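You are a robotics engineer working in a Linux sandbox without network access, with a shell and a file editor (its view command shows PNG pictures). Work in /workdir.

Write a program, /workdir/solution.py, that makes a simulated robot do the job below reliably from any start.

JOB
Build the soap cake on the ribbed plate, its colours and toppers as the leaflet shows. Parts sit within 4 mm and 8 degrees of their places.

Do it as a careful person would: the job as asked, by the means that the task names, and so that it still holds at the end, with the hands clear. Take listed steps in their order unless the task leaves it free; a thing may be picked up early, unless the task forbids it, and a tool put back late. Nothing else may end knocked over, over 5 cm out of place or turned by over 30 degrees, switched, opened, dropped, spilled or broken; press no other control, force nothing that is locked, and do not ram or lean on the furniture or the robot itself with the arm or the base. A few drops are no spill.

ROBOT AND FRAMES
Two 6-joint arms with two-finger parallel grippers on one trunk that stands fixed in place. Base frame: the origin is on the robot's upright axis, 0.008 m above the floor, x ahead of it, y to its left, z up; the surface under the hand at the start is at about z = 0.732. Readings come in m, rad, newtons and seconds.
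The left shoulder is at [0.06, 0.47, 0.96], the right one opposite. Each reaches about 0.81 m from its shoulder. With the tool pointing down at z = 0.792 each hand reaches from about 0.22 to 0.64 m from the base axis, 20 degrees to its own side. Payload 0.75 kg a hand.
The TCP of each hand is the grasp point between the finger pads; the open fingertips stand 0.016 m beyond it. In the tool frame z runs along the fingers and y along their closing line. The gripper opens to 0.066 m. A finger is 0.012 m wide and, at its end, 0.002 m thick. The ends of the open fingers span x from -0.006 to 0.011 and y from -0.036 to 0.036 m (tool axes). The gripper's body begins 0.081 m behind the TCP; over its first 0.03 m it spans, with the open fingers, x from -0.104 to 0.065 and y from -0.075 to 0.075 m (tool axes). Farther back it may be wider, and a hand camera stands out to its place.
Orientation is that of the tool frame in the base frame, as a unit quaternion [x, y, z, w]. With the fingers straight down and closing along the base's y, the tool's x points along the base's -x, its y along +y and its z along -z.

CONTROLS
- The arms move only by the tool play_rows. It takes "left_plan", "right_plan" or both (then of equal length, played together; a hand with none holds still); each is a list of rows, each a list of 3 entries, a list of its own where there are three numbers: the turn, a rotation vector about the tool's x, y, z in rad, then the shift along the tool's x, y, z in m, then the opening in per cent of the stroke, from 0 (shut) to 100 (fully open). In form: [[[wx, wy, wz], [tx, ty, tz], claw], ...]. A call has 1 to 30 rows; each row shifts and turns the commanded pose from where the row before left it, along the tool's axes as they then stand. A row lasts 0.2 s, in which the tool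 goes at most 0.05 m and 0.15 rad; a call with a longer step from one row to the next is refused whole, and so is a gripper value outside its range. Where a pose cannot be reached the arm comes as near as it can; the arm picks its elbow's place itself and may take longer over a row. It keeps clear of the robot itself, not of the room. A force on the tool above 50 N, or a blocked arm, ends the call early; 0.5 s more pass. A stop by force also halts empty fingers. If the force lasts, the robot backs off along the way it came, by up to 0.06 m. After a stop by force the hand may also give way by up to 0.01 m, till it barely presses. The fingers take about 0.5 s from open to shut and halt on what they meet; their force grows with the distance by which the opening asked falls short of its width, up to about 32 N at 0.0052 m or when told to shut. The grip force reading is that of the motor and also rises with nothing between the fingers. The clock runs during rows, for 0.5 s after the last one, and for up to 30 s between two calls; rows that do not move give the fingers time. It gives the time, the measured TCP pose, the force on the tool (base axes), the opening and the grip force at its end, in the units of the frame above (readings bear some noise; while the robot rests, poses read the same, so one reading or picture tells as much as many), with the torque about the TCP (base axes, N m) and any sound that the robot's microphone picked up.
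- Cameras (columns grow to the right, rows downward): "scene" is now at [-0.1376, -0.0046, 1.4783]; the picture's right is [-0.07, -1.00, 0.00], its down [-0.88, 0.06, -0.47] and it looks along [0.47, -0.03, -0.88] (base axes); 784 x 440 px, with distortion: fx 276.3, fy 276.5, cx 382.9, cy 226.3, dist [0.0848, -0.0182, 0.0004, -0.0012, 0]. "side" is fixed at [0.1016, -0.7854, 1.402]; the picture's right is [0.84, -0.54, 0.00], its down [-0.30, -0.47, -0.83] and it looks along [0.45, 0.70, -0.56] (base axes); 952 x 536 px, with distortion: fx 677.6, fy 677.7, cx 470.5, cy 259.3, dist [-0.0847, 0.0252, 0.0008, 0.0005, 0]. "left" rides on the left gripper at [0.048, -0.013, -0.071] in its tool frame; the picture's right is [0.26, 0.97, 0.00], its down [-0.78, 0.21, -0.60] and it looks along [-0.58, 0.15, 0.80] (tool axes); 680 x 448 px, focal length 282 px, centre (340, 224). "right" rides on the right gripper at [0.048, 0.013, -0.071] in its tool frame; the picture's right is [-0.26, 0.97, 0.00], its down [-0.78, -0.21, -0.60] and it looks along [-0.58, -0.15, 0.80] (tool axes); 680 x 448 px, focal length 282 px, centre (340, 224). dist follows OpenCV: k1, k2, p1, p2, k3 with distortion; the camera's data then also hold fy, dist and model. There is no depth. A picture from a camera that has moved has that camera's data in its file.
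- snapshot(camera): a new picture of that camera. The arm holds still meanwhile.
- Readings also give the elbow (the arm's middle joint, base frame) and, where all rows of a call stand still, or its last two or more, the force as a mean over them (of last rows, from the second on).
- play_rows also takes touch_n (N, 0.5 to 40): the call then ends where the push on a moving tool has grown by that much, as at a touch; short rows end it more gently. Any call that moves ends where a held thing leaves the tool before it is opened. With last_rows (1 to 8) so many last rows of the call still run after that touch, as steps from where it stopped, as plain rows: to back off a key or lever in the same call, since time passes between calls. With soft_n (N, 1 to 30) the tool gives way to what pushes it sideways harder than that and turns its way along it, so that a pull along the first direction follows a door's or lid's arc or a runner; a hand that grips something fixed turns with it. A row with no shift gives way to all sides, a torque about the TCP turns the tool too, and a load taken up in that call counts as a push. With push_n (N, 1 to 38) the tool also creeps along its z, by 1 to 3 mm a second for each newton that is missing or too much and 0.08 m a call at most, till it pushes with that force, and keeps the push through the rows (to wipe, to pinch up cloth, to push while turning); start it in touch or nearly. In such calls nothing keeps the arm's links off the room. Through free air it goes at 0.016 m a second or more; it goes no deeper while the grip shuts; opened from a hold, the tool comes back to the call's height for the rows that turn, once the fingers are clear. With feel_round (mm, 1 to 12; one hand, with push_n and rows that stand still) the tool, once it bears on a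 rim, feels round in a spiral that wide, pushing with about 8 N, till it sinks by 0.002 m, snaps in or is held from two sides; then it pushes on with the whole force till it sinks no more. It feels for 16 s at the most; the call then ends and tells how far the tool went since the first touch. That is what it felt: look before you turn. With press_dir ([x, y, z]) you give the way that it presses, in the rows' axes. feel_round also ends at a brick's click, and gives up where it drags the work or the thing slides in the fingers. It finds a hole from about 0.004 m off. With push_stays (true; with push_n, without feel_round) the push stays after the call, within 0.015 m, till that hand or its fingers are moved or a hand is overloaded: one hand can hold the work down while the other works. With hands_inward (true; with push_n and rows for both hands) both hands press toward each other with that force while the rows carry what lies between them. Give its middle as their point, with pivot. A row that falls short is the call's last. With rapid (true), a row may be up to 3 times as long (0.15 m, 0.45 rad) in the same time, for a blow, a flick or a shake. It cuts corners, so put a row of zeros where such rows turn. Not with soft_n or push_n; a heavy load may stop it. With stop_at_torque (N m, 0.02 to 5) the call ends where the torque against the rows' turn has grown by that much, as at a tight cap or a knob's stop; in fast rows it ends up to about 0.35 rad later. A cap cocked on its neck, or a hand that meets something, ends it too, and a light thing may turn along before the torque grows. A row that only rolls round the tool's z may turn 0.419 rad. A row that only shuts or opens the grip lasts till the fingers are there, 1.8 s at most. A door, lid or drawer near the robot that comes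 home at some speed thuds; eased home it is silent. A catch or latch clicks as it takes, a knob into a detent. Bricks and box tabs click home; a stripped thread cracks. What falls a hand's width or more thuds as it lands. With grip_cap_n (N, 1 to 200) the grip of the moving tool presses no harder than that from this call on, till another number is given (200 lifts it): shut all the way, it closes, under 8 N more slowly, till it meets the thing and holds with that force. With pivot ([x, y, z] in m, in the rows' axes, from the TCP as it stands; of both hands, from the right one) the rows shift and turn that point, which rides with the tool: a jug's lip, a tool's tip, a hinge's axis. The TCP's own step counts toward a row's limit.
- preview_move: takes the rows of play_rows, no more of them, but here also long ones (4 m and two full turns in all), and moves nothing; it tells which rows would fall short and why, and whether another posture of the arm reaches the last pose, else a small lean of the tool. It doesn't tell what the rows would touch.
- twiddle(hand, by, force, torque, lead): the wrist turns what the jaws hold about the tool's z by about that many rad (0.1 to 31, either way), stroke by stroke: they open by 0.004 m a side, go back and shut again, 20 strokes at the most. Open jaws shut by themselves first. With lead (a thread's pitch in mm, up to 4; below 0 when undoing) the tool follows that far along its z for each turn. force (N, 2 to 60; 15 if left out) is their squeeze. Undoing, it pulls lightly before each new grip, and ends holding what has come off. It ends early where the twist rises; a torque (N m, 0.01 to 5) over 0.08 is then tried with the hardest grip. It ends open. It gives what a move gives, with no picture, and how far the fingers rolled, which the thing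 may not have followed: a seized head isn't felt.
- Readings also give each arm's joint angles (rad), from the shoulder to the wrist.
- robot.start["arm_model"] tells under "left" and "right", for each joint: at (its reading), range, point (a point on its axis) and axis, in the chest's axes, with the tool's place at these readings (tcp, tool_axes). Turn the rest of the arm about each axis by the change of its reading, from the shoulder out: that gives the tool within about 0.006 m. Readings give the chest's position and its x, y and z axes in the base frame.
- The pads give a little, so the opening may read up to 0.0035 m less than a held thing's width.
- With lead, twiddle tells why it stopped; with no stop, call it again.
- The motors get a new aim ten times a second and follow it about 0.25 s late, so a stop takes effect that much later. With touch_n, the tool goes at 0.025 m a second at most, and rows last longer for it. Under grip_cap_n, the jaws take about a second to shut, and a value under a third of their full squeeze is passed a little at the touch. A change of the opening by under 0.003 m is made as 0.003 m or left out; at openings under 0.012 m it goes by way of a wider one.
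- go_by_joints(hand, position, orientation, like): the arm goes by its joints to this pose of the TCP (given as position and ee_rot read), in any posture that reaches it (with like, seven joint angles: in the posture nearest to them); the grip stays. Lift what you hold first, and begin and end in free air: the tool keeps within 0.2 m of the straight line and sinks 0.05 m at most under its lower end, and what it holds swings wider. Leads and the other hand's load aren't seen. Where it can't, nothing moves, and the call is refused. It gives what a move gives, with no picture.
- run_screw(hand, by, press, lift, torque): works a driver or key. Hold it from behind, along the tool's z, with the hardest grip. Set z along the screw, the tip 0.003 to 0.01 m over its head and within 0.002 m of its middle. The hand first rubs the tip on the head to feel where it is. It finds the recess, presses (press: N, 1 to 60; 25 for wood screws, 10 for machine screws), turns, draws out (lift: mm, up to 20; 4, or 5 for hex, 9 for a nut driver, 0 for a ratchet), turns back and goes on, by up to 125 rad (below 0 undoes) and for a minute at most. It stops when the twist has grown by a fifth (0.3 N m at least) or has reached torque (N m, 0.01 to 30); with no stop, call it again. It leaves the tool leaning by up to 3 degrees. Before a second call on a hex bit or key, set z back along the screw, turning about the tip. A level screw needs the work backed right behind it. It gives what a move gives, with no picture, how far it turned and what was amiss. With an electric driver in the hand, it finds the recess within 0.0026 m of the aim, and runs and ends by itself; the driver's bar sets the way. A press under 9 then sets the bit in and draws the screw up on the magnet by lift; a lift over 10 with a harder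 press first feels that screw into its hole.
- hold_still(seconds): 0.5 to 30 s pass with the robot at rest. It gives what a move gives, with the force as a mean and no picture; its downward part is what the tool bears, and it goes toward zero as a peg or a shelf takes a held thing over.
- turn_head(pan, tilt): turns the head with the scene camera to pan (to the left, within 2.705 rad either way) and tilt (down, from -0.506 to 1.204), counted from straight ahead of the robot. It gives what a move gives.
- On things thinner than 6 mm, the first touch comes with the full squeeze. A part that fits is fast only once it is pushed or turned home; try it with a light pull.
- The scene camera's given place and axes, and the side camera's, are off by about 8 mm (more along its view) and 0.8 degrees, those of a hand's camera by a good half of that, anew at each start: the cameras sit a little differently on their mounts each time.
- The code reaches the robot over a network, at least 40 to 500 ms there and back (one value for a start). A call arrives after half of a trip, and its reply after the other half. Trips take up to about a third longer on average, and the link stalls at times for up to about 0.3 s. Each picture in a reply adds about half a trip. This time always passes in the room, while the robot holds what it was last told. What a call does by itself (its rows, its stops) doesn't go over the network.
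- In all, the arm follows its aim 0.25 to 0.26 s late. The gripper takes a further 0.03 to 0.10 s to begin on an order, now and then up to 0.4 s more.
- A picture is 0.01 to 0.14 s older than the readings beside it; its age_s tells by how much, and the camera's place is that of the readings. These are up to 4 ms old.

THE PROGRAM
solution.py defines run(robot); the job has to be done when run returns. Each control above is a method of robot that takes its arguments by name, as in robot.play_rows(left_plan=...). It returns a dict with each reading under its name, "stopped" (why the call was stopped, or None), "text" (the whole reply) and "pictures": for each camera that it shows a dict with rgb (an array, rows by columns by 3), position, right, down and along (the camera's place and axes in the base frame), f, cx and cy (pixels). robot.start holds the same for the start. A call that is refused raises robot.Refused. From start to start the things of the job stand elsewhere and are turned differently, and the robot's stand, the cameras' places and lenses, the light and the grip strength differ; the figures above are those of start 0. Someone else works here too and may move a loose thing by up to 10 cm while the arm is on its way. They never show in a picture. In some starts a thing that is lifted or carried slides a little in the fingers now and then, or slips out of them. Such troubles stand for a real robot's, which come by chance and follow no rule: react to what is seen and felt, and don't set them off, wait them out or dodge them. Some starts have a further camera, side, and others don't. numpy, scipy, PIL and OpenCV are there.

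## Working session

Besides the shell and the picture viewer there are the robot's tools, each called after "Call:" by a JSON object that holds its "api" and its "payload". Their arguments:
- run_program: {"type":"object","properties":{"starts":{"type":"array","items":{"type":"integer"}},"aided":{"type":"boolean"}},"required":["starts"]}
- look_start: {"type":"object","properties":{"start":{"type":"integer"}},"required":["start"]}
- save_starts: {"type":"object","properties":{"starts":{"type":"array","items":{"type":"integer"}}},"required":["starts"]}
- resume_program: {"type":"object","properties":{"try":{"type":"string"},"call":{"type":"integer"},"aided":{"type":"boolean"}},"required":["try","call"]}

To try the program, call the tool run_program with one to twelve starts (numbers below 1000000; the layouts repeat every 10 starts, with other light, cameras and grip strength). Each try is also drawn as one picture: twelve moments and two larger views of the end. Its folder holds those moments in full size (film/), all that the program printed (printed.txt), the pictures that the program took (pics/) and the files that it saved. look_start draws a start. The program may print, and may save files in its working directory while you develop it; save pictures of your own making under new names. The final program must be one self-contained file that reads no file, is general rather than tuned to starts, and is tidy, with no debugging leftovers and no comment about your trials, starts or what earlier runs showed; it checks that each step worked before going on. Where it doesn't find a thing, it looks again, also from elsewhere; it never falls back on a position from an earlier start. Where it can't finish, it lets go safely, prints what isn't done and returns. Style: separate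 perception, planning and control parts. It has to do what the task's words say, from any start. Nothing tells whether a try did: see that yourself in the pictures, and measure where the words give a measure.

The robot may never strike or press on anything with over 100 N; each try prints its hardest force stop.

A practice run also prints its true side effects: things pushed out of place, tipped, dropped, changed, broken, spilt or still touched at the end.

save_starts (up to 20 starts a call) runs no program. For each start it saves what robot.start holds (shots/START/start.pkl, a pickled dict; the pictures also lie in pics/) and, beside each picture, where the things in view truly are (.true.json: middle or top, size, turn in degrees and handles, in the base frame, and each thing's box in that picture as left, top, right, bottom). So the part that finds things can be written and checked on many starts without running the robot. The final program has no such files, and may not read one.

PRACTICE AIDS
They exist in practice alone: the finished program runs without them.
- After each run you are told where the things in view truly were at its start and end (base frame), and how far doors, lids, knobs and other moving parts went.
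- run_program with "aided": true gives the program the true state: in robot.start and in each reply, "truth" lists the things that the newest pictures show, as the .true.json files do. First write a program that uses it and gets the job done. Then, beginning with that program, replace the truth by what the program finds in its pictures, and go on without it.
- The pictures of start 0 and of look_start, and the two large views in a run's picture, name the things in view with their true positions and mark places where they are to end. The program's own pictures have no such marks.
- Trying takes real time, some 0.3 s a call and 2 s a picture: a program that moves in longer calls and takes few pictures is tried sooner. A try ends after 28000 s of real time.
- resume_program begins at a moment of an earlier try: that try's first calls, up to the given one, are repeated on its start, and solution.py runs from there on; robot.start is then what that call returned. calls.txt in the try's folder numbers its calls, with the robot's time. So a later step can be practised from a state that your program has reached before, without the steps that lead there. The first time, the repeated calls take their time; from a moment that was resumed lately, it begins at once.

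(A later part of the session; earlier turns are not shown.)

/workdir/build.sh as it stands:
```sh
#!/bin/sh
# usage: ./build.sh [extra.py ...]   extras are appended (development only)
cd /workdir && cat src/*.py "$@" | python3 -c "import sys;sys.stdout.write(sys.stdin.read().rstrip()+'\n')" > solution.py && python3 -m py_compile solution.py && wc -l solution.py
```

```bash
cd /workdir && cat src/40_survey.py
```

```text
# =============================================================================
# Perception: what lies where
# =============================================================================

PARTS = {"pink": ["wedge", "rose"], "purple": ["wedge"], "yellow": ["wedge"], "green": ["wedge"],
         "brown": ["core"], "red": ["berry"], "white": ["swirl"]}
RACKS = ["rack of 4", "rack of 5"]
KINDS = {"wood": RACKS, **PARTS}
WORK_AREA = np.array([[0.12, -0.9], [1.05, 0.9]])
WORK_MIDDLE = np.array([0.48, 0, 0.735])    # roughly; the true level is measured


def blobs(mask, least=6):
    """Patches of a mask, the largest first, each as its pixels."""
    count, index, stats, _ = cv2.connectedComponentsWithStats(mask.astype(np.uint8))
    for number in sorted(range(1, count), key=lambda n: -stats[n, 4]):
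        left, top, width, height, area = stats[number]
        if area >= least:
            patch = index[top:top + height, left:left + width] == number
            yield np.argwhere(patch)[:, ::-1] + [left, top]


def table_outline(view):
    table = cv2.morphologyEx(view.labels["table"].astype(np.uint8), cv2.MORPH_OPEN, None)
    return cv2.convexHull(next(blobs(table), np.zeros((1, 2))).astype(np.int32))[:, 0]


def covered_table(view):
    """Where something stands before the table, within the table's outline."""
    within = cv2.fillConvexPoly(np.zeros(view.size[::-1], np.uint8), table_outline(view), 1)
    return cv2.erode(within, None, iterations=3) > view.labels["table"]


def move_to_pixel(thing, view, pixel):
    thing.pose = shift(view.on_level(pixel, thing.centre[2]) - thing.centre) @ thing.pose


def stand_on(thing, eye, level):
    """Give a thing of unknown size the size at which it stands on the table; returns the factor."""
    factor = (eye[2] - level) / (eye[2] - thing.pose[2, 3])
    thing.shape = thing.shape.scaled(factor)
    thing.pose = shift((thing.pose[:3, 3] - eye) * (factor - 1)) @ thing.pose
    return factor


def find_leaflet(view, level):
    """The leaflet, from the largest notch in the table's outline."""
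    white = cv2.morphologyEx(view.labels["white"].astype(np.uint8), cv2.MORPH_CLOSE, None)
    sheets = cv2.morphologyEx(white * covered_table(view), cv2.MORPH_OPEN, None)
    for pixels in islice(blobs(sheets, 300), 3):
        def border(axis, pick, keep):
            at = np.unique(pixels[:, axis])[keep]
            return siegelslopes([pick(pixels[pixels[:, axis] == a, 1 - axis]) for a in at], at)

        slope, start = border(0, max, slice(5, -5))
        sides = border(1, min, slice(1, -3)), border(1, max, slice(1, -3))
        ends = [np.linalg.solve([[-slope, 1], [1, -lean]], [start, at]) for lean, at in sides]
        left, right = view.on_level(np.add(ends, [[-0.5, 0.5], [0.5, 0.5]]), level)
        if 0.28 < length(left - right) < 0.65:
            pose = shift((left + right) / 2) @ turn(2, heading(left - right) - np.pi / 2)
            leaflet = Thing(leaflet_shape(length(left - right)), "white", pose)
            if fit([view], [leaflet], [], doubt(0.2, 1, 5, 1), 5).count > 40:
                return leaflet
    return None


def rest_doubt(thing, level, height):
    """How far off the pose of a part at rest may be."""
    perched = thing.corners[:, 2].min() > level + 4 * MM
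    return doubt(8 if perched or thing.toppled else 0.3, 12, 5, 4 if perched else height)


def find_in_hand(view, part, tool, others):
    """Fit a held part, which may have slid or swung between the fingers; tells if it is there."""
    axes = np.kron(np.eye(2), tool[:3, :3])
    prior = axes @ np.diag([1.5 * DEG, 3 * DEG, 2 * DEG, 1 * MM, 1 * MM, 1 * MM]) ** 2 @ axes.T
    across, guesses = unit(np.cross(tool[:3, 1], part.pose[:3, 2])), []
    cants = (0, -12, 12, -24, 24) if part.shape.name in HEADS else (0,)
    for drop, angle, cant in product((0, 5, 11), (0, -15, 15, -35, 35), cants):
        swung = twist(np.r_[(angle * tool[:3, 1] + cant * across) * DEG, 0, 0, 0])
        guesses.append((about(carry(tool, PAD), swung) @ shift(-drop * MM * Z),
                        0.9 ** np.count_nonzero([drop, angle, cant])))
    return best_fit([view], [part], others, guesses, prior, 9)


class World:
    """All that is known of the table."""

    def __init__(self):
        self.scale, self.level = 1.0, WORK_MIDDLE[2]
        self.shapes = kit_shapes(self.scale)
        self.plate = Thing(self.shapes["plate"], "white", shift(WORK_MIDDLE))
        self.leaflet = None
        self.table = None       # corners of the part of the table top that the head sees
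        self.loose = []         # parts that are not yet in their places, and the racks
        self.held = []          # the part in a hand, if there is one
        self.built = {}         # the part in each filled place
        self.unsure = set()     # places that need a look to tell whether they are well filled
        self.refuted = []       # parts that a close look has shown not to be there

    def rescale(self, factor):
        self.scale *= factor
        self.shapes = kit_shapes(self.scale)
        self.plate.shape = self.shapes["plate"]

    @property
    def cake(self):
        return [self.plate, *self.built.values()]

    @property
    def things(self):
        return [*self.cake, *self.loose, *self.held] + ([self.leaflet] if self.leaflet else [])

    def table_spots(self, spacing, inset=0.05):
        """A grid of points on the table top."""
        spots = np.array(list(product(*(np.arange(*span, spacing) for span in WORK_AREA.T),
                                      [self.level])))
        edges = ConvexHull(self.table[:, :2]).equations
        return spots[(spots[:, :2] @ edges[:, :2].T + edges[:, 2]).max(1) < -inset]

    def others(self, thing):
        return [other for other in self.things if other is not thing]

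    def parts(self, kind):
        return [thing for thing in self.loose if thing.kind == kind]

    def on_cake(self, part):
        return length((part.centre - self.plate.centre)[:2]) < self.plate.shape.radius

    def forget(self, thing):
        self.loose = [other for other in self.loose if other is not thing]

    def below(self, place):
        """The place of the part that carries a topper."""
        return next(other for other in self.built if other.slot == place.slot and other.name not in HEADS)

    def seat(self, place):
        """The pose of a part that sits in its place."""
        size = self.scale * MM
        if place.name in HEADS:
            carrier = self.built[self.below(place)]
            return carrier.pose @ shift((carrier.shape.height - PEG["height"] * size) * Z)
        floor = self.plate.pose @ shift(PLATE["floor"] * size * Z)
        if place.name == "wedge":
            return floor @ turn(2, place.slot * np.pi / 4) @ shift(WEDGE["hole_at"] * size * X)
        return floor

    def vacate(self, place):
        """Count a place as not filled, and so the topper's place above it."""
        for other in [*self.built, *self.unsure]:
            if other == place or other.slot == place.slot and other.name in HEADS:
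                self.built.pop(other, None)
                self.unsure.discard(other)

    def move_cake(self, plate_pose):
        move = plate_pose @ inv(self.plate.pose)
        for thing in self.cake:
            thing.pose = move @ thing.pose

    def level_cake(self):
        self.move_cake(at_rest(self.plate.shape, self.plate.pose, self.level))

    def fit_cake(self, view, guesses, prior, reach, **limits):
        before, firm = self.plate.pose, [thing for thing in self.cake if thing.shape.name not in HEADS]
        found = best_fit([view], firm, self.things, guesses, prior, reach, **limits)
        for topper in set(self.cake) - set(firm):
            topper.pose = self.plate.pose @ inv(before) @ topper.pose
        return found

    def track_cake(self, view):
        """Measure the cake in a close look; tells whether it is about where it was."""
        guesses = [(np.eye(4), 1)] + [(shift(5 * MM * way), 0.95) for way in ring(6)]
        return self.fit_cake(view, guesses, doubt(0.3, 1.5, 2, 2), 9)

    def find_cake(self, view, height_doubt=3):
        """Look for the plate, with what stands on it, anywhere in a picture."""
        before, evidence = self.plate.pose, plate_evidence(view, self.plate)
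        for part in self.built.values():
            evidence[view.labels[part.colour]] = 1
        evidence[(evidence > 0) & ~covered_table(view) | view.mask([self.leaflet])] = 0
        whole = Shape("cake", [Solid(carry(inv(before), thing.corners)) for thing in self.cake], [])
        probe = Thing(whole, "white", before)
        for reach in (250, 20):
            move_to_pixel(probe, view, slide(view, probe, evidence, reach)[0])
        guesses = [(probe.pose @ turn(2, yaw) @ inv(before), 0.95 + 0.05 * np.cos(yaw))
                   for yaw in np.arange(0, 360 if self.built else 45, 11.25) * DEG]
        found = self.fit_cake(view, guesses, doubt(0.5, 8, 15, height_doubt), 7, enough=0.35, plenty=1)
        if not self.built:
            yaw = heading(self.plate.pose[:, 0])
            self.move_cake(self.plate.pose @ turn(2, wrap(yaw, np.pi / 4) - yaw))
        return found

    def judge(self, view, place):
        """Whether a close look shows a place well filled; None if it shows too little of it."""
        seat = self.seat(place)
        part = Thing(self.shapes[place.name], place.colour, seat, length(seat[:3, 3] - view.eye))
        others = [thing for thing in self.things
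                  if thing.kind != place.kind or length(thing.centre - part.centre) > 0.02]
        result = fit([view], [part], others, doubt(3, 3, 2, 2), 8)
        miss = untwist(inv(seat) @ least_move(part.shape, seat, part.pose) @ seat)
        if result.shown < 22:
            return None
        if not (result.good and length(miss[3:]) < 3.5 * MM
                and length(miss[:3]) < (7 if place.name in HEADS else 4.5) * DEG):
            return False
        part.pose = seat
        fit([view], [part], others, doubt(0.3, 2, 1.5, 0.3), 8)
        self.loose = [thing for thing in self.loose if thing in others]
        self.built[place] = part
        self.unsure.discard(place)
        return True

    def grounds(self, view, pixel, above):
        """Heights of the surfaces on which a thing seen at this pixel could stand."""
        spot = view.on_level(pixel, self.level + above)
        inside = (spot[:2] > WORK_AREA[0]).all() and (spot[:2] < WORK_AREA[1]).all()
        levels = [self.level] if inside and view.shows(spot[None], self.things, -MM)[0] else []
        for thing in self.things:
            if thing is not self.leaflet and thing.shape.name not in HEADS:
                top = thing.corners[:, 2].max()
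                spot = view.on_level(pixel, top + above)
                if (thing.distance(spot - (above + 2 * MM) * Z) < 3 * MM
                        and view.shows(spot[None], self.things, -MM)[0]
                        and all(abs(top - level) > 4 * MM for level in levels)):
                    levels.append(top)
        return levels

    def recognise(self, view, colour, pixels, evidence):
        """The thing that explains a patch of colour best, if any does."""
        middle, guesses, breadth = pixels.mean(0), [], 3 if len(pixels) > 1500 else 1
        for name in KINDS[colour]:
            shape = self.shapes[name]
            for level in self.grounds(view, middle, shape.height * 0.45):
                spot = view.on_level(middle, level + shape.height * 0.45)
                zoom = view.f / ((spot - view.eye) @ view.pose[:3, 2])
                if not 0.4 < len(pixels) / (shape.radius * shape.height * zoom ** 2) < 15:
                    continue
                reach = np.ptp(pixels, axis=0).max() / 2 + 3
                for face, poses in enumerate(shape.rests(36 if name in RACKS else 18)):
                    things = [Thing(shape, colour, shift([*spot[:2], level]) @ pose) for pose in poses]
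                    slid = [(*slide(view, thing, evidence, reach), face, thing) for thing in things]
                    guesses += sorted(slid, key=lambda guess: -guess[1])[:(1 if face else 3) * breadth]
        enough = max([0.45] + [score - 0.2 for _, score, _, _ in guesses])
        best, best_worth = None, 0
        for pixel, score, face, thing in guesses:
            if score >= enough:
                move_to_pixel(thing, view, pixel)
                reach = 5 * MM * view.f / length(thing.centre - view.eye)
                if breadth > 1:
                    pixel, score = slide(view, thing, evidence, 2 * reach)
                    move_to_pixel(thing, view, pixel)
                result = self.settle(view, thing, reach)
                worth = result.closeness + score + 0.3 * result.hole + 0.5 * thing.seen_from * (face == 0)
                worth -= 0.1 * (thing.corners[:, 2].min() > self.level + 5 * MM)
                framed = view.frames(view.project(thing.corners)).mean()
                if result.good and worth > best_worth and framed > (0.9 if thing.shape.name in HEADS else 0.6):
                    best, best_worth = thing, worth
        return best

    def settle(self, view, thing, reach):
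        """Fit a thing that lies at rest, letting it tilt only where the picture asks for that."""
        if thing.shape.name in RACKS and not view.fingers:
            result = fit([view], [thing], self.things, doubt(0.3, 5, 20, 20), reach + 4)
            stand_on(thing, view.eye, self.level)
        else:
            result = fit([view], [thing], self.things, rest_doubt(thing, self.level, 1.2), reach + 2)
        thing.seen_from = length(thing.centre - view.eye)
        return result

    def presence(self, view, thing):
        """Share of a thing's place in the picture that has its colour; None if it is hidden."""
        corners = thing.shape.solids[0].corners
        mix = np.random.default_rng(0).dirichlet(np.full(len(corners), 2 / len(corners)), 60)
        points = carry(thing.pose, mix @ corners)
        points = points[view.shows(points, self.others(thing), 0)]
        column, row = view.project(points).round().astype(int).T
        counts = {colour: label[row, column].sum() for colour, label in view.labels.items()}
        return counts[thing.colour] / sum(counts.values()) if sum(counts.values()) > 40 else None

    def find_again(self, views, part):
        """A part as the last of some close looks shows it; the others settle how a topper lies."""
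        self.forget(part)
        self.review(views[-1])
        found = [thing for thing in self.parts(part.kind) if length(thing.centre - part.centre) < 0.04]
        if not found:
            self.refuted.append(part)
            raise Trouble(f"the {part.shape.name} is not where it was seen")
        part = min(found, key=lambda thing: length(thing.centre - part.centre))
        if part.shape.name in HEADS:
            self.orient(views, part)
        return part

    def explained(self, view, known):
        """Where the colour in a picture is that of a known thing, or the white of the room."""
        spots = self.table_spots(0.02, inset=0.01)
        spots = np.vstack([spots, spots - 0.08 * X])
        spots = spots[((spots - view.eye) @ view.pose[:3, 2] > 0.01) & ~PLATFORM.hides(view.eye, spots, 0)]
        room = np.ones(view.size[::-1], np.uint8)
        if len(spots):
            cv2.fillConvexPoly(room, cv2.convexHull(view.project(spots).astype(np.int32)), 0)
        explained = (view.mask(known, grow=1) | (room > 0)) & view.labels["white"]
        for colour in KINDS:
            alike = [thing for thing in known if thing.colour == colour]
            explained |= view.mask(alike, grow=1) & view.labels[colour]
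        return explained

    def ground_under(self, thing):
        """Height of the surface that a thing most likely rests on."""
        lowest = np.r_[thing.centre[:2], thing.corners[:, 2].min()]
        tops = [other.corners[:, 2].max() for other in self.others(thing) if other.distance(lowest) < 0.015]
        return min([self.level, *tops], key=lambda top: abs(top - lowest[2]))

    def orient(self, views, topper):
        """Settle how a topper lies, from its outline in some close looks and from its height."""
        others, ground = self.others(topper), np.r_[topper.centre[:2], self.ground_under(topper)]
        evidence = [np.float32(view.labels[topper.colour] & ~self.explained(view, others))
                    - view.labels["table"] for view in views]

        def worth(guess):
            upright = tilt_of(guess.pose) < DEG
            closeness = fit(views, [guess], others, doubt(0.5 if upright else 12, 12, 5, 2), 10).closeness
            cover = np.mean([slide(view, guess, each, 0, halo=14)[1] for view, each in zip(views, evidence)])
            hovering = abs(guess.corners[:, 2].min() - ground[2])
            return 0.7 * closeness + cover - 12 * hovering + 0.04 * upright

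        best = max((replace(topper, pose=shift(ground) @ pose) for pose in np.vstack(topper.shape.rests(16))),
                   key=worth)
        topper.pose = at_rest(topper.shape, best.pose, ground[2])

    def review(self, view):
        """Check the known things against a picture, and add those that are new in it."""
        doubtful = []
        for thing in self.loose:
            presence, distance = self.presence(view, thing), length(thing.centre - view.eye)
            if presence is None or distance > (0.35 if view.fingers else 2):
                continue
            if presence < 0.25:
                self.forget(thing)
            elif presence < 0.6 or distance < max(thing.seen_from, 0.22):
                kept = replace(thing)
                result = self.settle(view, thing, 5 * MM * view.f / distance)
                if result.support < 0.75 or result.hole < 0.4 or kept.seen_from > 0.4 > distance:
                    self.forget(thing)
                    doubtful.append(thing if result.good else kept)
        self.discover(view)
        self.loose += [thing for thing in doubtful
                       if not any(other.colour == thing.colour and other.distance(thing.centre) < 0.01
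                                  for other in self.loose)]

    def discover(self, view):
        explained = self.explained(view, self.things)
        for colour in PARTS if view.fingers else KINDS:
            fresh = view.labels[colour] & ~explained
            fresh = cv2.morphologyEx(fresh.astype(np.uint8), cv2.MORPH_OPEN, None)
            bridged = cv2.dilate(fresh * np.uint8(colour != "white"), None, iterations=6)
            for pixels in blobs(fresh | (bridged & view.labels["white"]), 9):
                for _ in range(3):
                    pixels = pixels[fresh[pixels[:, 1], pixels[:, 0]] > 0]
                    evidence = fresh.astype(np.float32) - view.labels["table"]
                    thing = len(pixels) >= 9 and self.recognise(view, colour, pixels, evidence)
                    if not thing:
                        break
                    explained |= view.mask([thing], grow=2) & view.labels[colour]
                    fresh[explained] = 0
                    self.add(thing, view)

    def add(self, thing, view):
        """Take in a newly seen thing, unless a closer look has shown otherwise."""
        rivals = [other for other in self.things
                  if min(other.distance(thing.centre), thing.distance(other.centre)) < 3 * MM]
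        refuted = any(other.kind == thing.kind and length(other.centre - thing.centre) < 0.012
                      for other in self.refuted)
        if thing.seen_from > 0.45 and (view.fingers or refuted):
            return
        if all(other in self.loose and other.shape.name not in RACKS
               and other.seen_from > 0.8 * thing.seen_from for other in rivals):
            self.loose = [other for other in self.loose if other not in rivals] + [thing]
```

```bash
cd /workdir && cp -r src bak/src_e && ./build.sh exp/dev.py && cat exp/pr.sh exp/ev.sh exp/mocks.sh && cat exp/mock.py
```

```text
2697 solution.py
#!/bin/sh
# usage: exp/pr.sh RUN START [from] [to]
f=$(ls -d /workdir/runs/$(printf %03d $1)_start$2)/printed.txt
awk -v a=${3:-0} -v b=${4:-99999} '{ if (match($0,/^\[[0-9]+\]/)) n=substr($0,2,RLENGTH-2)+0; if (n>=a && n<=b) print }' $f
#!/bin/sh
/workdir/exp/pr.sh "$@" | grep -E -v "align|inhand True|cake \[|JUDGE.*True|TAKE|plan [lr]|put True|grip |steps|STOP" | cut -c1-${W:-130}
#!/bin/sh
# usage: exp/mocks.sh A,B C,D [drop] [move]
cd /workdir; a=$1; b=$2; shift 2
(timeout 560 python3 exp/mock.py $a "$@" > /tmp/a.txt 2>&1 & timeout 560 python3 exp/mock.py $b "$@" > /tmp/b.txt 2>&1; wait)
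cat /tmp/a.txt /tmp/b.txt | grep -E -v "align|inhand True|cake \[|JUDGE.*True|TAKE|plan [lr]|put |grip|steps|calib|stock|survey|is built" | cut -c1-170 | uniq -w 14 | head -90
exec(open('/workdir/exp/h4.py').read().split("\nif __name__")[0])
import colorsys
def hsv(h,s,v): return np.array(colorsys.hsv_to_rgb(h/360,s,v))*255
RGB=dict(white=hsv(0,0,.88),pink=hsv(338,.31,.9),red=hsv(349,.66,.7),purple=hsv(258,.36,.75),yellow=hsv(50,.54,.88),green=hsv(90,.37,.75),brown=hsv(17,.38,.52),wood=hsv(34,.43,.8),table=hsv(200,.3,.66),rib=hsv(215,.22,.68))
TEX=cv2.imread('/workdir/exp/tex.png')[:,:,::-1]
def layout(s):
    f=f'/workdir/exp/lay{s}.pkl'
    if not os.path.exists(f):
        w,v,T,ok=survey(s); k0=T[0]['size'][0]/.196; z=T[0]['foot_top_z'][0]
        E=np.array([t['centre'] for t in T[1:]]); A=np.array([min((o.centre for o in w.loose if o.shape.name in t['name']),key=lambda c:length(c-t['centre'])) for t in T[1:]]); k=length(A-E)<.06
        H=np.linalg.lstsq(np.c_[A[k,:2],np.ones(k.sum())],E[k,:2],rcond=None)[0]; L=[]
        for t in T:
            n=t['name'].split(); L.append((n[-1],dict(plate='white',swirl='white',berry='red',rose='pink',core='brown').get(n[-1],n[0]),np.array(t['centre'][:2]),(wrap(t['yaw'],45) if n[-1]=='plate' else t['yaw'])*DEG,t['tilt']))
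        for o in w.loose+[w.leaflet]:
            p=np.r_[(o.pose[:2,3] if o is w.leaflet else o.centre[:2]),1]@H
            if all(length(p-l[2])>.03 for l in L) and sum(l[0]==o.shape.name for l in L)<dict(wedge=8,swirl=4,berry=4).get(o.shape.name,1): L.append((o.shape.name,o.colour,p,heading(o.pose[:,0]),112*(s==6 and o.shape.name=='rose')))
        if sum(l[0]=='berry' for l in L)<4: L.append(('berry','red',np.array([.3,-.5]),0,0))
        pickle.dump((k0,z,np.ptp(w.leaflet.shape.corners[:,1]),L),open(f,'wb'))
    return pickle.load(open(f,'rb'))
def faces(solid):
    if not hasattr(solid,'F'):
        solid.F=[]
        for n,o in zip(solid.normals,solid.offsets): solid.F.append((n,np.flatnonzero(abs(solid.corners@n+o)<5e-5)))
    return solid.F
class Mock:
    class Refused(Exception): pass
    def __init__(s,start,drop=0,move=0):
        r=s.rng=np.random.default_rng(start); s.drop=drop; s.mv=move; k,s.z,W,L=layout(start%10); s.k=k*r.uniform(.98,1.02); s.z+=r.uniform(-.005,.005); K=kit_shapes(s.k); K['leaflet']=leaflet_shape(W); s.things=[]
        for n,c,p,yaw,tilt in L:
            t=Thing(K[n],c,shift([*p,s.z])@turn(2,yaw)@turn(1,tilt*DEG)); t.pose=at_rest(t.shape,t.pose,s.z); t.seated=False; s.things.append(t)
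        s.things[0].pose[0,3]+=float(os.environ.get('PX',0))
        s.plate=s.things[0]; s.M={m:ArmModel(m,st) for m in('left','right')}; s.calls=0; s.snaps=0; s.head=(0,1.); s.herr=twist(r.normal(0,1,6)*np.r_[[.012]*3,[.007]*3]); s.f=r.uniform(275,390); s.worst=0
        for n,m in s.M.items():
            m.errors=r.normal(0,.8,27)*ERROR_SPREAD; m.q=np.delete(st[n+'_joint angles'],2)*m.signs; m.c=m.q.copy(); m.cmd=m.nominal(m.c); m.w=STROKE; m.held=None; m.band=np.array([1.5,15,r.uniform(2,10),1,1,1])*1e-3; m.bias=r.normal(0,.003,6)-[0,.007,0,0,0,0]; m.ideal=ArmModel(n,st)
        s.start=dict(st,**s.reply())
    def reply(s,stopped=None):
        d=dict(stopped=stopped,text='',clock=s.calls); s.calls+=1
        for n,m in s.M.items():
            P=m.nominal(m.q); d.update({n+'_position':(P[:3,3]+s.rng.normal(0,2e-4,3)).tolist(),n+'_ee_rot':Rotation.from_matrix(P[:3,:3]).as_quat().round(3).tolist(),n+'_joint angles':np.insert((m.q*m.signs/.00175).round()*.00175,2,0).tolist(),n+'_grip_width':m.w,n+'_force':[0,0,0],n+'_grasp_force':0})
        return d
    def step(s,m,noise):
        c=m.ideal.postures(m.cmd); assert np.isfinite(c).all() and np.abs(c-m.c).max()<.5,(c,m.c); m.c=c
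        mid=c-m.bias+np.array([0,2,2,0,0,0])*1e-3*m.gravity(c)+noise; m.q=np.clip(m.q,mid-m.band,mid+m.band); T=m.tool(m.q)
        if m.held: m.held.pose=T@m.ih
        if T[2,3]<s.z+.2:
            p,o,_=hand_points(); g=gaps(carry(T,p+o*m.w),[t for t in s.things if t is not m.held],s.z).min()
            if m.w==0 and g<0 and hasattr(m,'last'):
                d=unit((T-m.last)[:3,3]*[1,1,0])*MM; P=carry(T,p)
                for t in s.things[1:]:
                    for i in range(30*(t.shape.name not in RACKS+['leaflet'] and not t.seated)):
                        if t.distance(P).min()<0: t.pose=shift(d)@t.pose; g=0
            if m.w==0 and hasattr(m,'last'):
                tip=carry(T,PAD); e=(tip-s.plate.centre)*[1,1,0]
                if tip[2]<s.z+.015 and .077*s.k<length(e)<.09*s.k:
                    for t in [t for t in s.things if t.seated]+[s.plate]: t.pose=shift(e-unit(e)*.077*s.k)@t.pose
            m.last=T
            if g<-.003: print('   !! hand hits %.1f'%(g*1e3),s.calls)
    def go_by_joints(s,hand,position,orientation,like):
        m=s.M[hand]; m.cmd=shift(position); m.cmd[:3,:3]=Rotation.from_quat(orientation).as_matrix(); s.step(m,0); return s.reply()
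    def land(s,t):
        n=t.shape.name; S=[]; f=s.plate.pose@shift(PLATE['floor']*s.k*MM*Z)
        if n=='wedge': S=[f@turn(2,i*np.pi/4)@shift(WEDGE['hole_at']*s.k*MM*X) for i in range(8)]
        elif n=='core': S=[f]
        else: S=[c.pose@shift((c.shape.height-11*s.k*MM)*Z) for c in s.things if c.seated and c.shape.name not in HEADS]
        for p in S:
            d=(t.pose-p)[:3,3]
            if length(d[:2])<.0055 and abs(d[2])<.009 and tilt_of(t.pose)<.2: t.pose=p; t.seated=True; return
        if t.corners[:,2].min()>s.z+.008 or s.plate.distance(t.corners).min()<0:
            c=t.centre
            for i in range(999):
                R=t.shape.rests(16); R=R[s.rng.integers(min(len(R),4))]; t.pose=shift([*(c[:2]+s.rng.normal(0,.02+.002*i,2)),s.z])@R[s.rng.integers(len(R))]
                if t.centre[0]>.24 and min(o.distance(np.r_[t.centre[:2],s.z+.004]) for o in s.things if o is not t)>t.shape.radius: break
            print('   ** fell',t.kind,t.centre,tilt_of(t.pose)/DEG)
        else: t.pose=at_rest(t.shape,t.pose,s.z)
    def play_rows(s,left_plan=None,right_plan=None,**kw):
        m=s.M['left' if left_plan else 'right']; rows=left_plan or right_plan; assert len(rows)<=30; noise=m.noise=s.rng.normal(0,.6,6)*Lag.NOISE if np.abs([r[1] for r in rows]).max()>1e-7 or not hasattr(m,'noise') else m.noise
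        if len(rows)>20 and s.rng.random()<s.mv and m.tool(m.q)[2,3]>s.z+.15:
            t=s.things[s.rng.integers(len(s.things))] if s.rng.random()<.6 else s.plate; G=[t]+[o for o in s.things if o.seated and t is s.plate]
            for i in range(50*(not t.seated and t is not m.held and t.shape.name not in RACKS+['leaflet'])):
                d=ring(36)[s.rng.integers(36)]*s.rng.uniform(.03,.1)
                if t.centre[0]+d[0]>.24 and min(o.distance(np.r_[(t.centre+d)[:2],s.z+.004]) for o in s.things if o not in G)>t.shape.radius:
                    for o in G: o.pose=shift(d)@o.pose
                    print('   ** moved',t.kind,d,t.centre); break
        for w,t,claw in rows:
            assert length(np.array(w))<=.15 and length(np.array(t))<=.05 and 0<=claw<=100,(w,t,claw)
            m.cmd=m.cmd@twist(np.r_[w,t]); s.step(m,noise); want=claw/100*STROKE; T=m.tool(m.q)
            if m.held and want>m.w: t,m.held=m.held,None; s.land(t)
            if m.held and s.rng.random()<s.drop and T[2,3]>s.z+.08: t,m.held,m.w=m.held,None,0; s.land(t); return s.reply('it left the tool')
            if not m.held:
                if want<m.w:
                    for t in s.things[1:]:
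                        ys=np.linspace(-m.w/2,m.w/2,133); d=np.min([t.distance(carry(T,PAD+dx*X+np.outer(ys,Y))) for dx in(-.005,0,.005)],0) if length(t.centre-T[:3,3])<.08 else [1]
                        if min(d)<0:
                            y=ys[d<0]; m.held=t; t.seated=False; m.ih=shift(-y.mean()*Y)@inv(T)@t.pose; want=np.ptp(y)-.002; break
                m.w=want
        return s.reply()
    def turn_head(s,pan,tilt): s.head=pan,tilt; return s.reply()
    def snapshot(s,camera):
        s.snaps+=1
        if camera=='scene':
            P=shift([-.14,0,1.48])@turn(2,s.head[0])@turn(1,s.head[1]+np.pi/2)@turn(2,-np.pi/2); cam=Camera(P@s.herr,s.f*2,(784,440),(1568,880)); extra=[]
        else:
            m=s.M[camera]; P=m.nominal(m.q)@m.mount; cam=Camera(m.camera(m.q),564,(680,448),(1360,896)); extra=[Thing(Shape('f',[x],[]),'',m.tool(m.q)) for x in finger_solids(m.w+.002*bool(m.held))]
        im=np.full((*cam.size[::-1],3),185,np.uint8)
        def poly(p,c):
            z=(p-cam.eye)@cam.pose[:3,2]-.012
            if z.max()<=0: return
            if z.min()<0: p=np.vstack([p[z>0]]+[a+(b-a)*za/(za-zb) for a,za in zip(p[z>0],z[z>0]) for b,zb in zip(p[z<0],z[z<0])])
            cv2.fillConvexPoly(im,(cv2.convexHull(cam.project(p).astype(np.float32))*16).astype(np.int32),tuple(float(x) for x in c),cv2.LINE_8,4)
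        poly(np.array([[x,y,s.z] for x in(.15,.9) for y in(-.74,.74)]),RGB['table'])
        lf=next(t for t in s.things if t.shape.name=='leaflet'); W=np.ptp(lf.shape.corners[:,1]); o,a,b=carry(inv(cam.pose)@lf.pose,on_sheet([[-.5,SHEET_HEIGHT],[-.5+1/600,SHEET_HEIGHT],[-.5,SHEET_HEIGHT-1/600]],W))
        Hm=np.array([[cam.f,0,cam.centre[0]],[0,cam.f,cam.centre[1]],[0,0,1]])@np.c_[a-o,b-o,o]; poly(lf.corners[:4],(1,2,3)); np.copyto(im,cv2.warpPerspective(TEX,Hm,tuple(cam.size),borderMode=cv2.BORDER_REPLICATE),where=(im[...,:1]==1))
        k=s.k*MM; pp=s.plate.pose; poly(s.plate.corners,RGB['white']*.85); poly(carry(pp,ring(64)*98*k+8*k*Z),RGB['white']); R=ring(48)
        for a,b in zip(R,np.roll(R,1,0)): poly(carry(pp,np.array([d*r+h*Z for d in(a,b) for r in(81.9,86.3) for h in(8.9,15)])*k),RGB['rib'])
        for a in ring(8,.5): poly(carry(pp,np.array([a*r+np.cross(Z,a)*e+h*Z for r in(32.3,82) for e in(-1.2,1.2) for h in(8.9,14.4)])*k),RGB['rib'])
        for t in sorted([t for t in s.things[1:] if t is not lf]+extra,key=lambda t:-length((t.centre if t.colour else t.corners[0])-cam.eye)+(0 if t.colour else .01)):
            if not t.colour: poly(t.corners,(25,25,25)); continue
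            if not cam.frames(cam.project(t.corners)).any() and t.shape.name not in RACKS: continue
            e=carry(inv(t.pose),cam.eye); c=RGB[t.colour]; n=t.shape.name
            if n in HEADS:
                for so in t.shape.solids[:1 if t.seated else 2]: poly(carry(t.pose,so.corners),c)
                continue
            so=t.shape.solids[0]
            for nn,ix in faces(so):
                p=so.corners[ix]
                if (e-p[0])@nn>0:
                    sh=.85+.15*(t.pose[:3,:3]@nn)@[.2,.2,1]; poly(carry(t.pose,p),c*sh)
                    if n=='wedge' and abs(nn[2])<.5: p=p.copy(); p[:,2]=np.where(p[:,2]>.01,22.7,16.5)*k; poly(carry(t.pose,p),RGB['white']*sh)
            if e[2]>t.shape.height and n in('wedge','core'): poly(carry(t.pose,ring(24)*4.4*k+t.shape.height*Z),c*.5)
        im=cv2.resize(im,None,fx=.5,fy=.5,interpolation=cv2.INTER_AREA); s.calls+=1
        return dict(pictures={camera:dict(rgb=im,position=P[:3,3],right=P[:3,0],down=P[:3,1],along=P[:3,2],f=cam.f/2,cx=cam.size[0]/4,cy=cam.size[1]/4)})
if __name__=='__main__':
    exec(open('/workdir/exp/dev.py').read()); exec(open(os.environ.get('XP','/dev/null')).read()); a=sys.argv[1:]+['0','0']; 
    for n in map(int,a[0].split(',')):
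        os.chdir('/workdir'); r=Mock(n,float(a[1]),float(a[2])); os.system(f'rm -rf /tmp/mock{n}; mkdir /tmp/mock{n}'); os.chdir(f'/tmp/mock{n}'); t0=time.time(); run(r)
        print('== start',n,'seated',sum(t.seated for t in r.things),'calls',r.calls,'snaps',r.snaps,round(time.time()-t0),flush=True)
```

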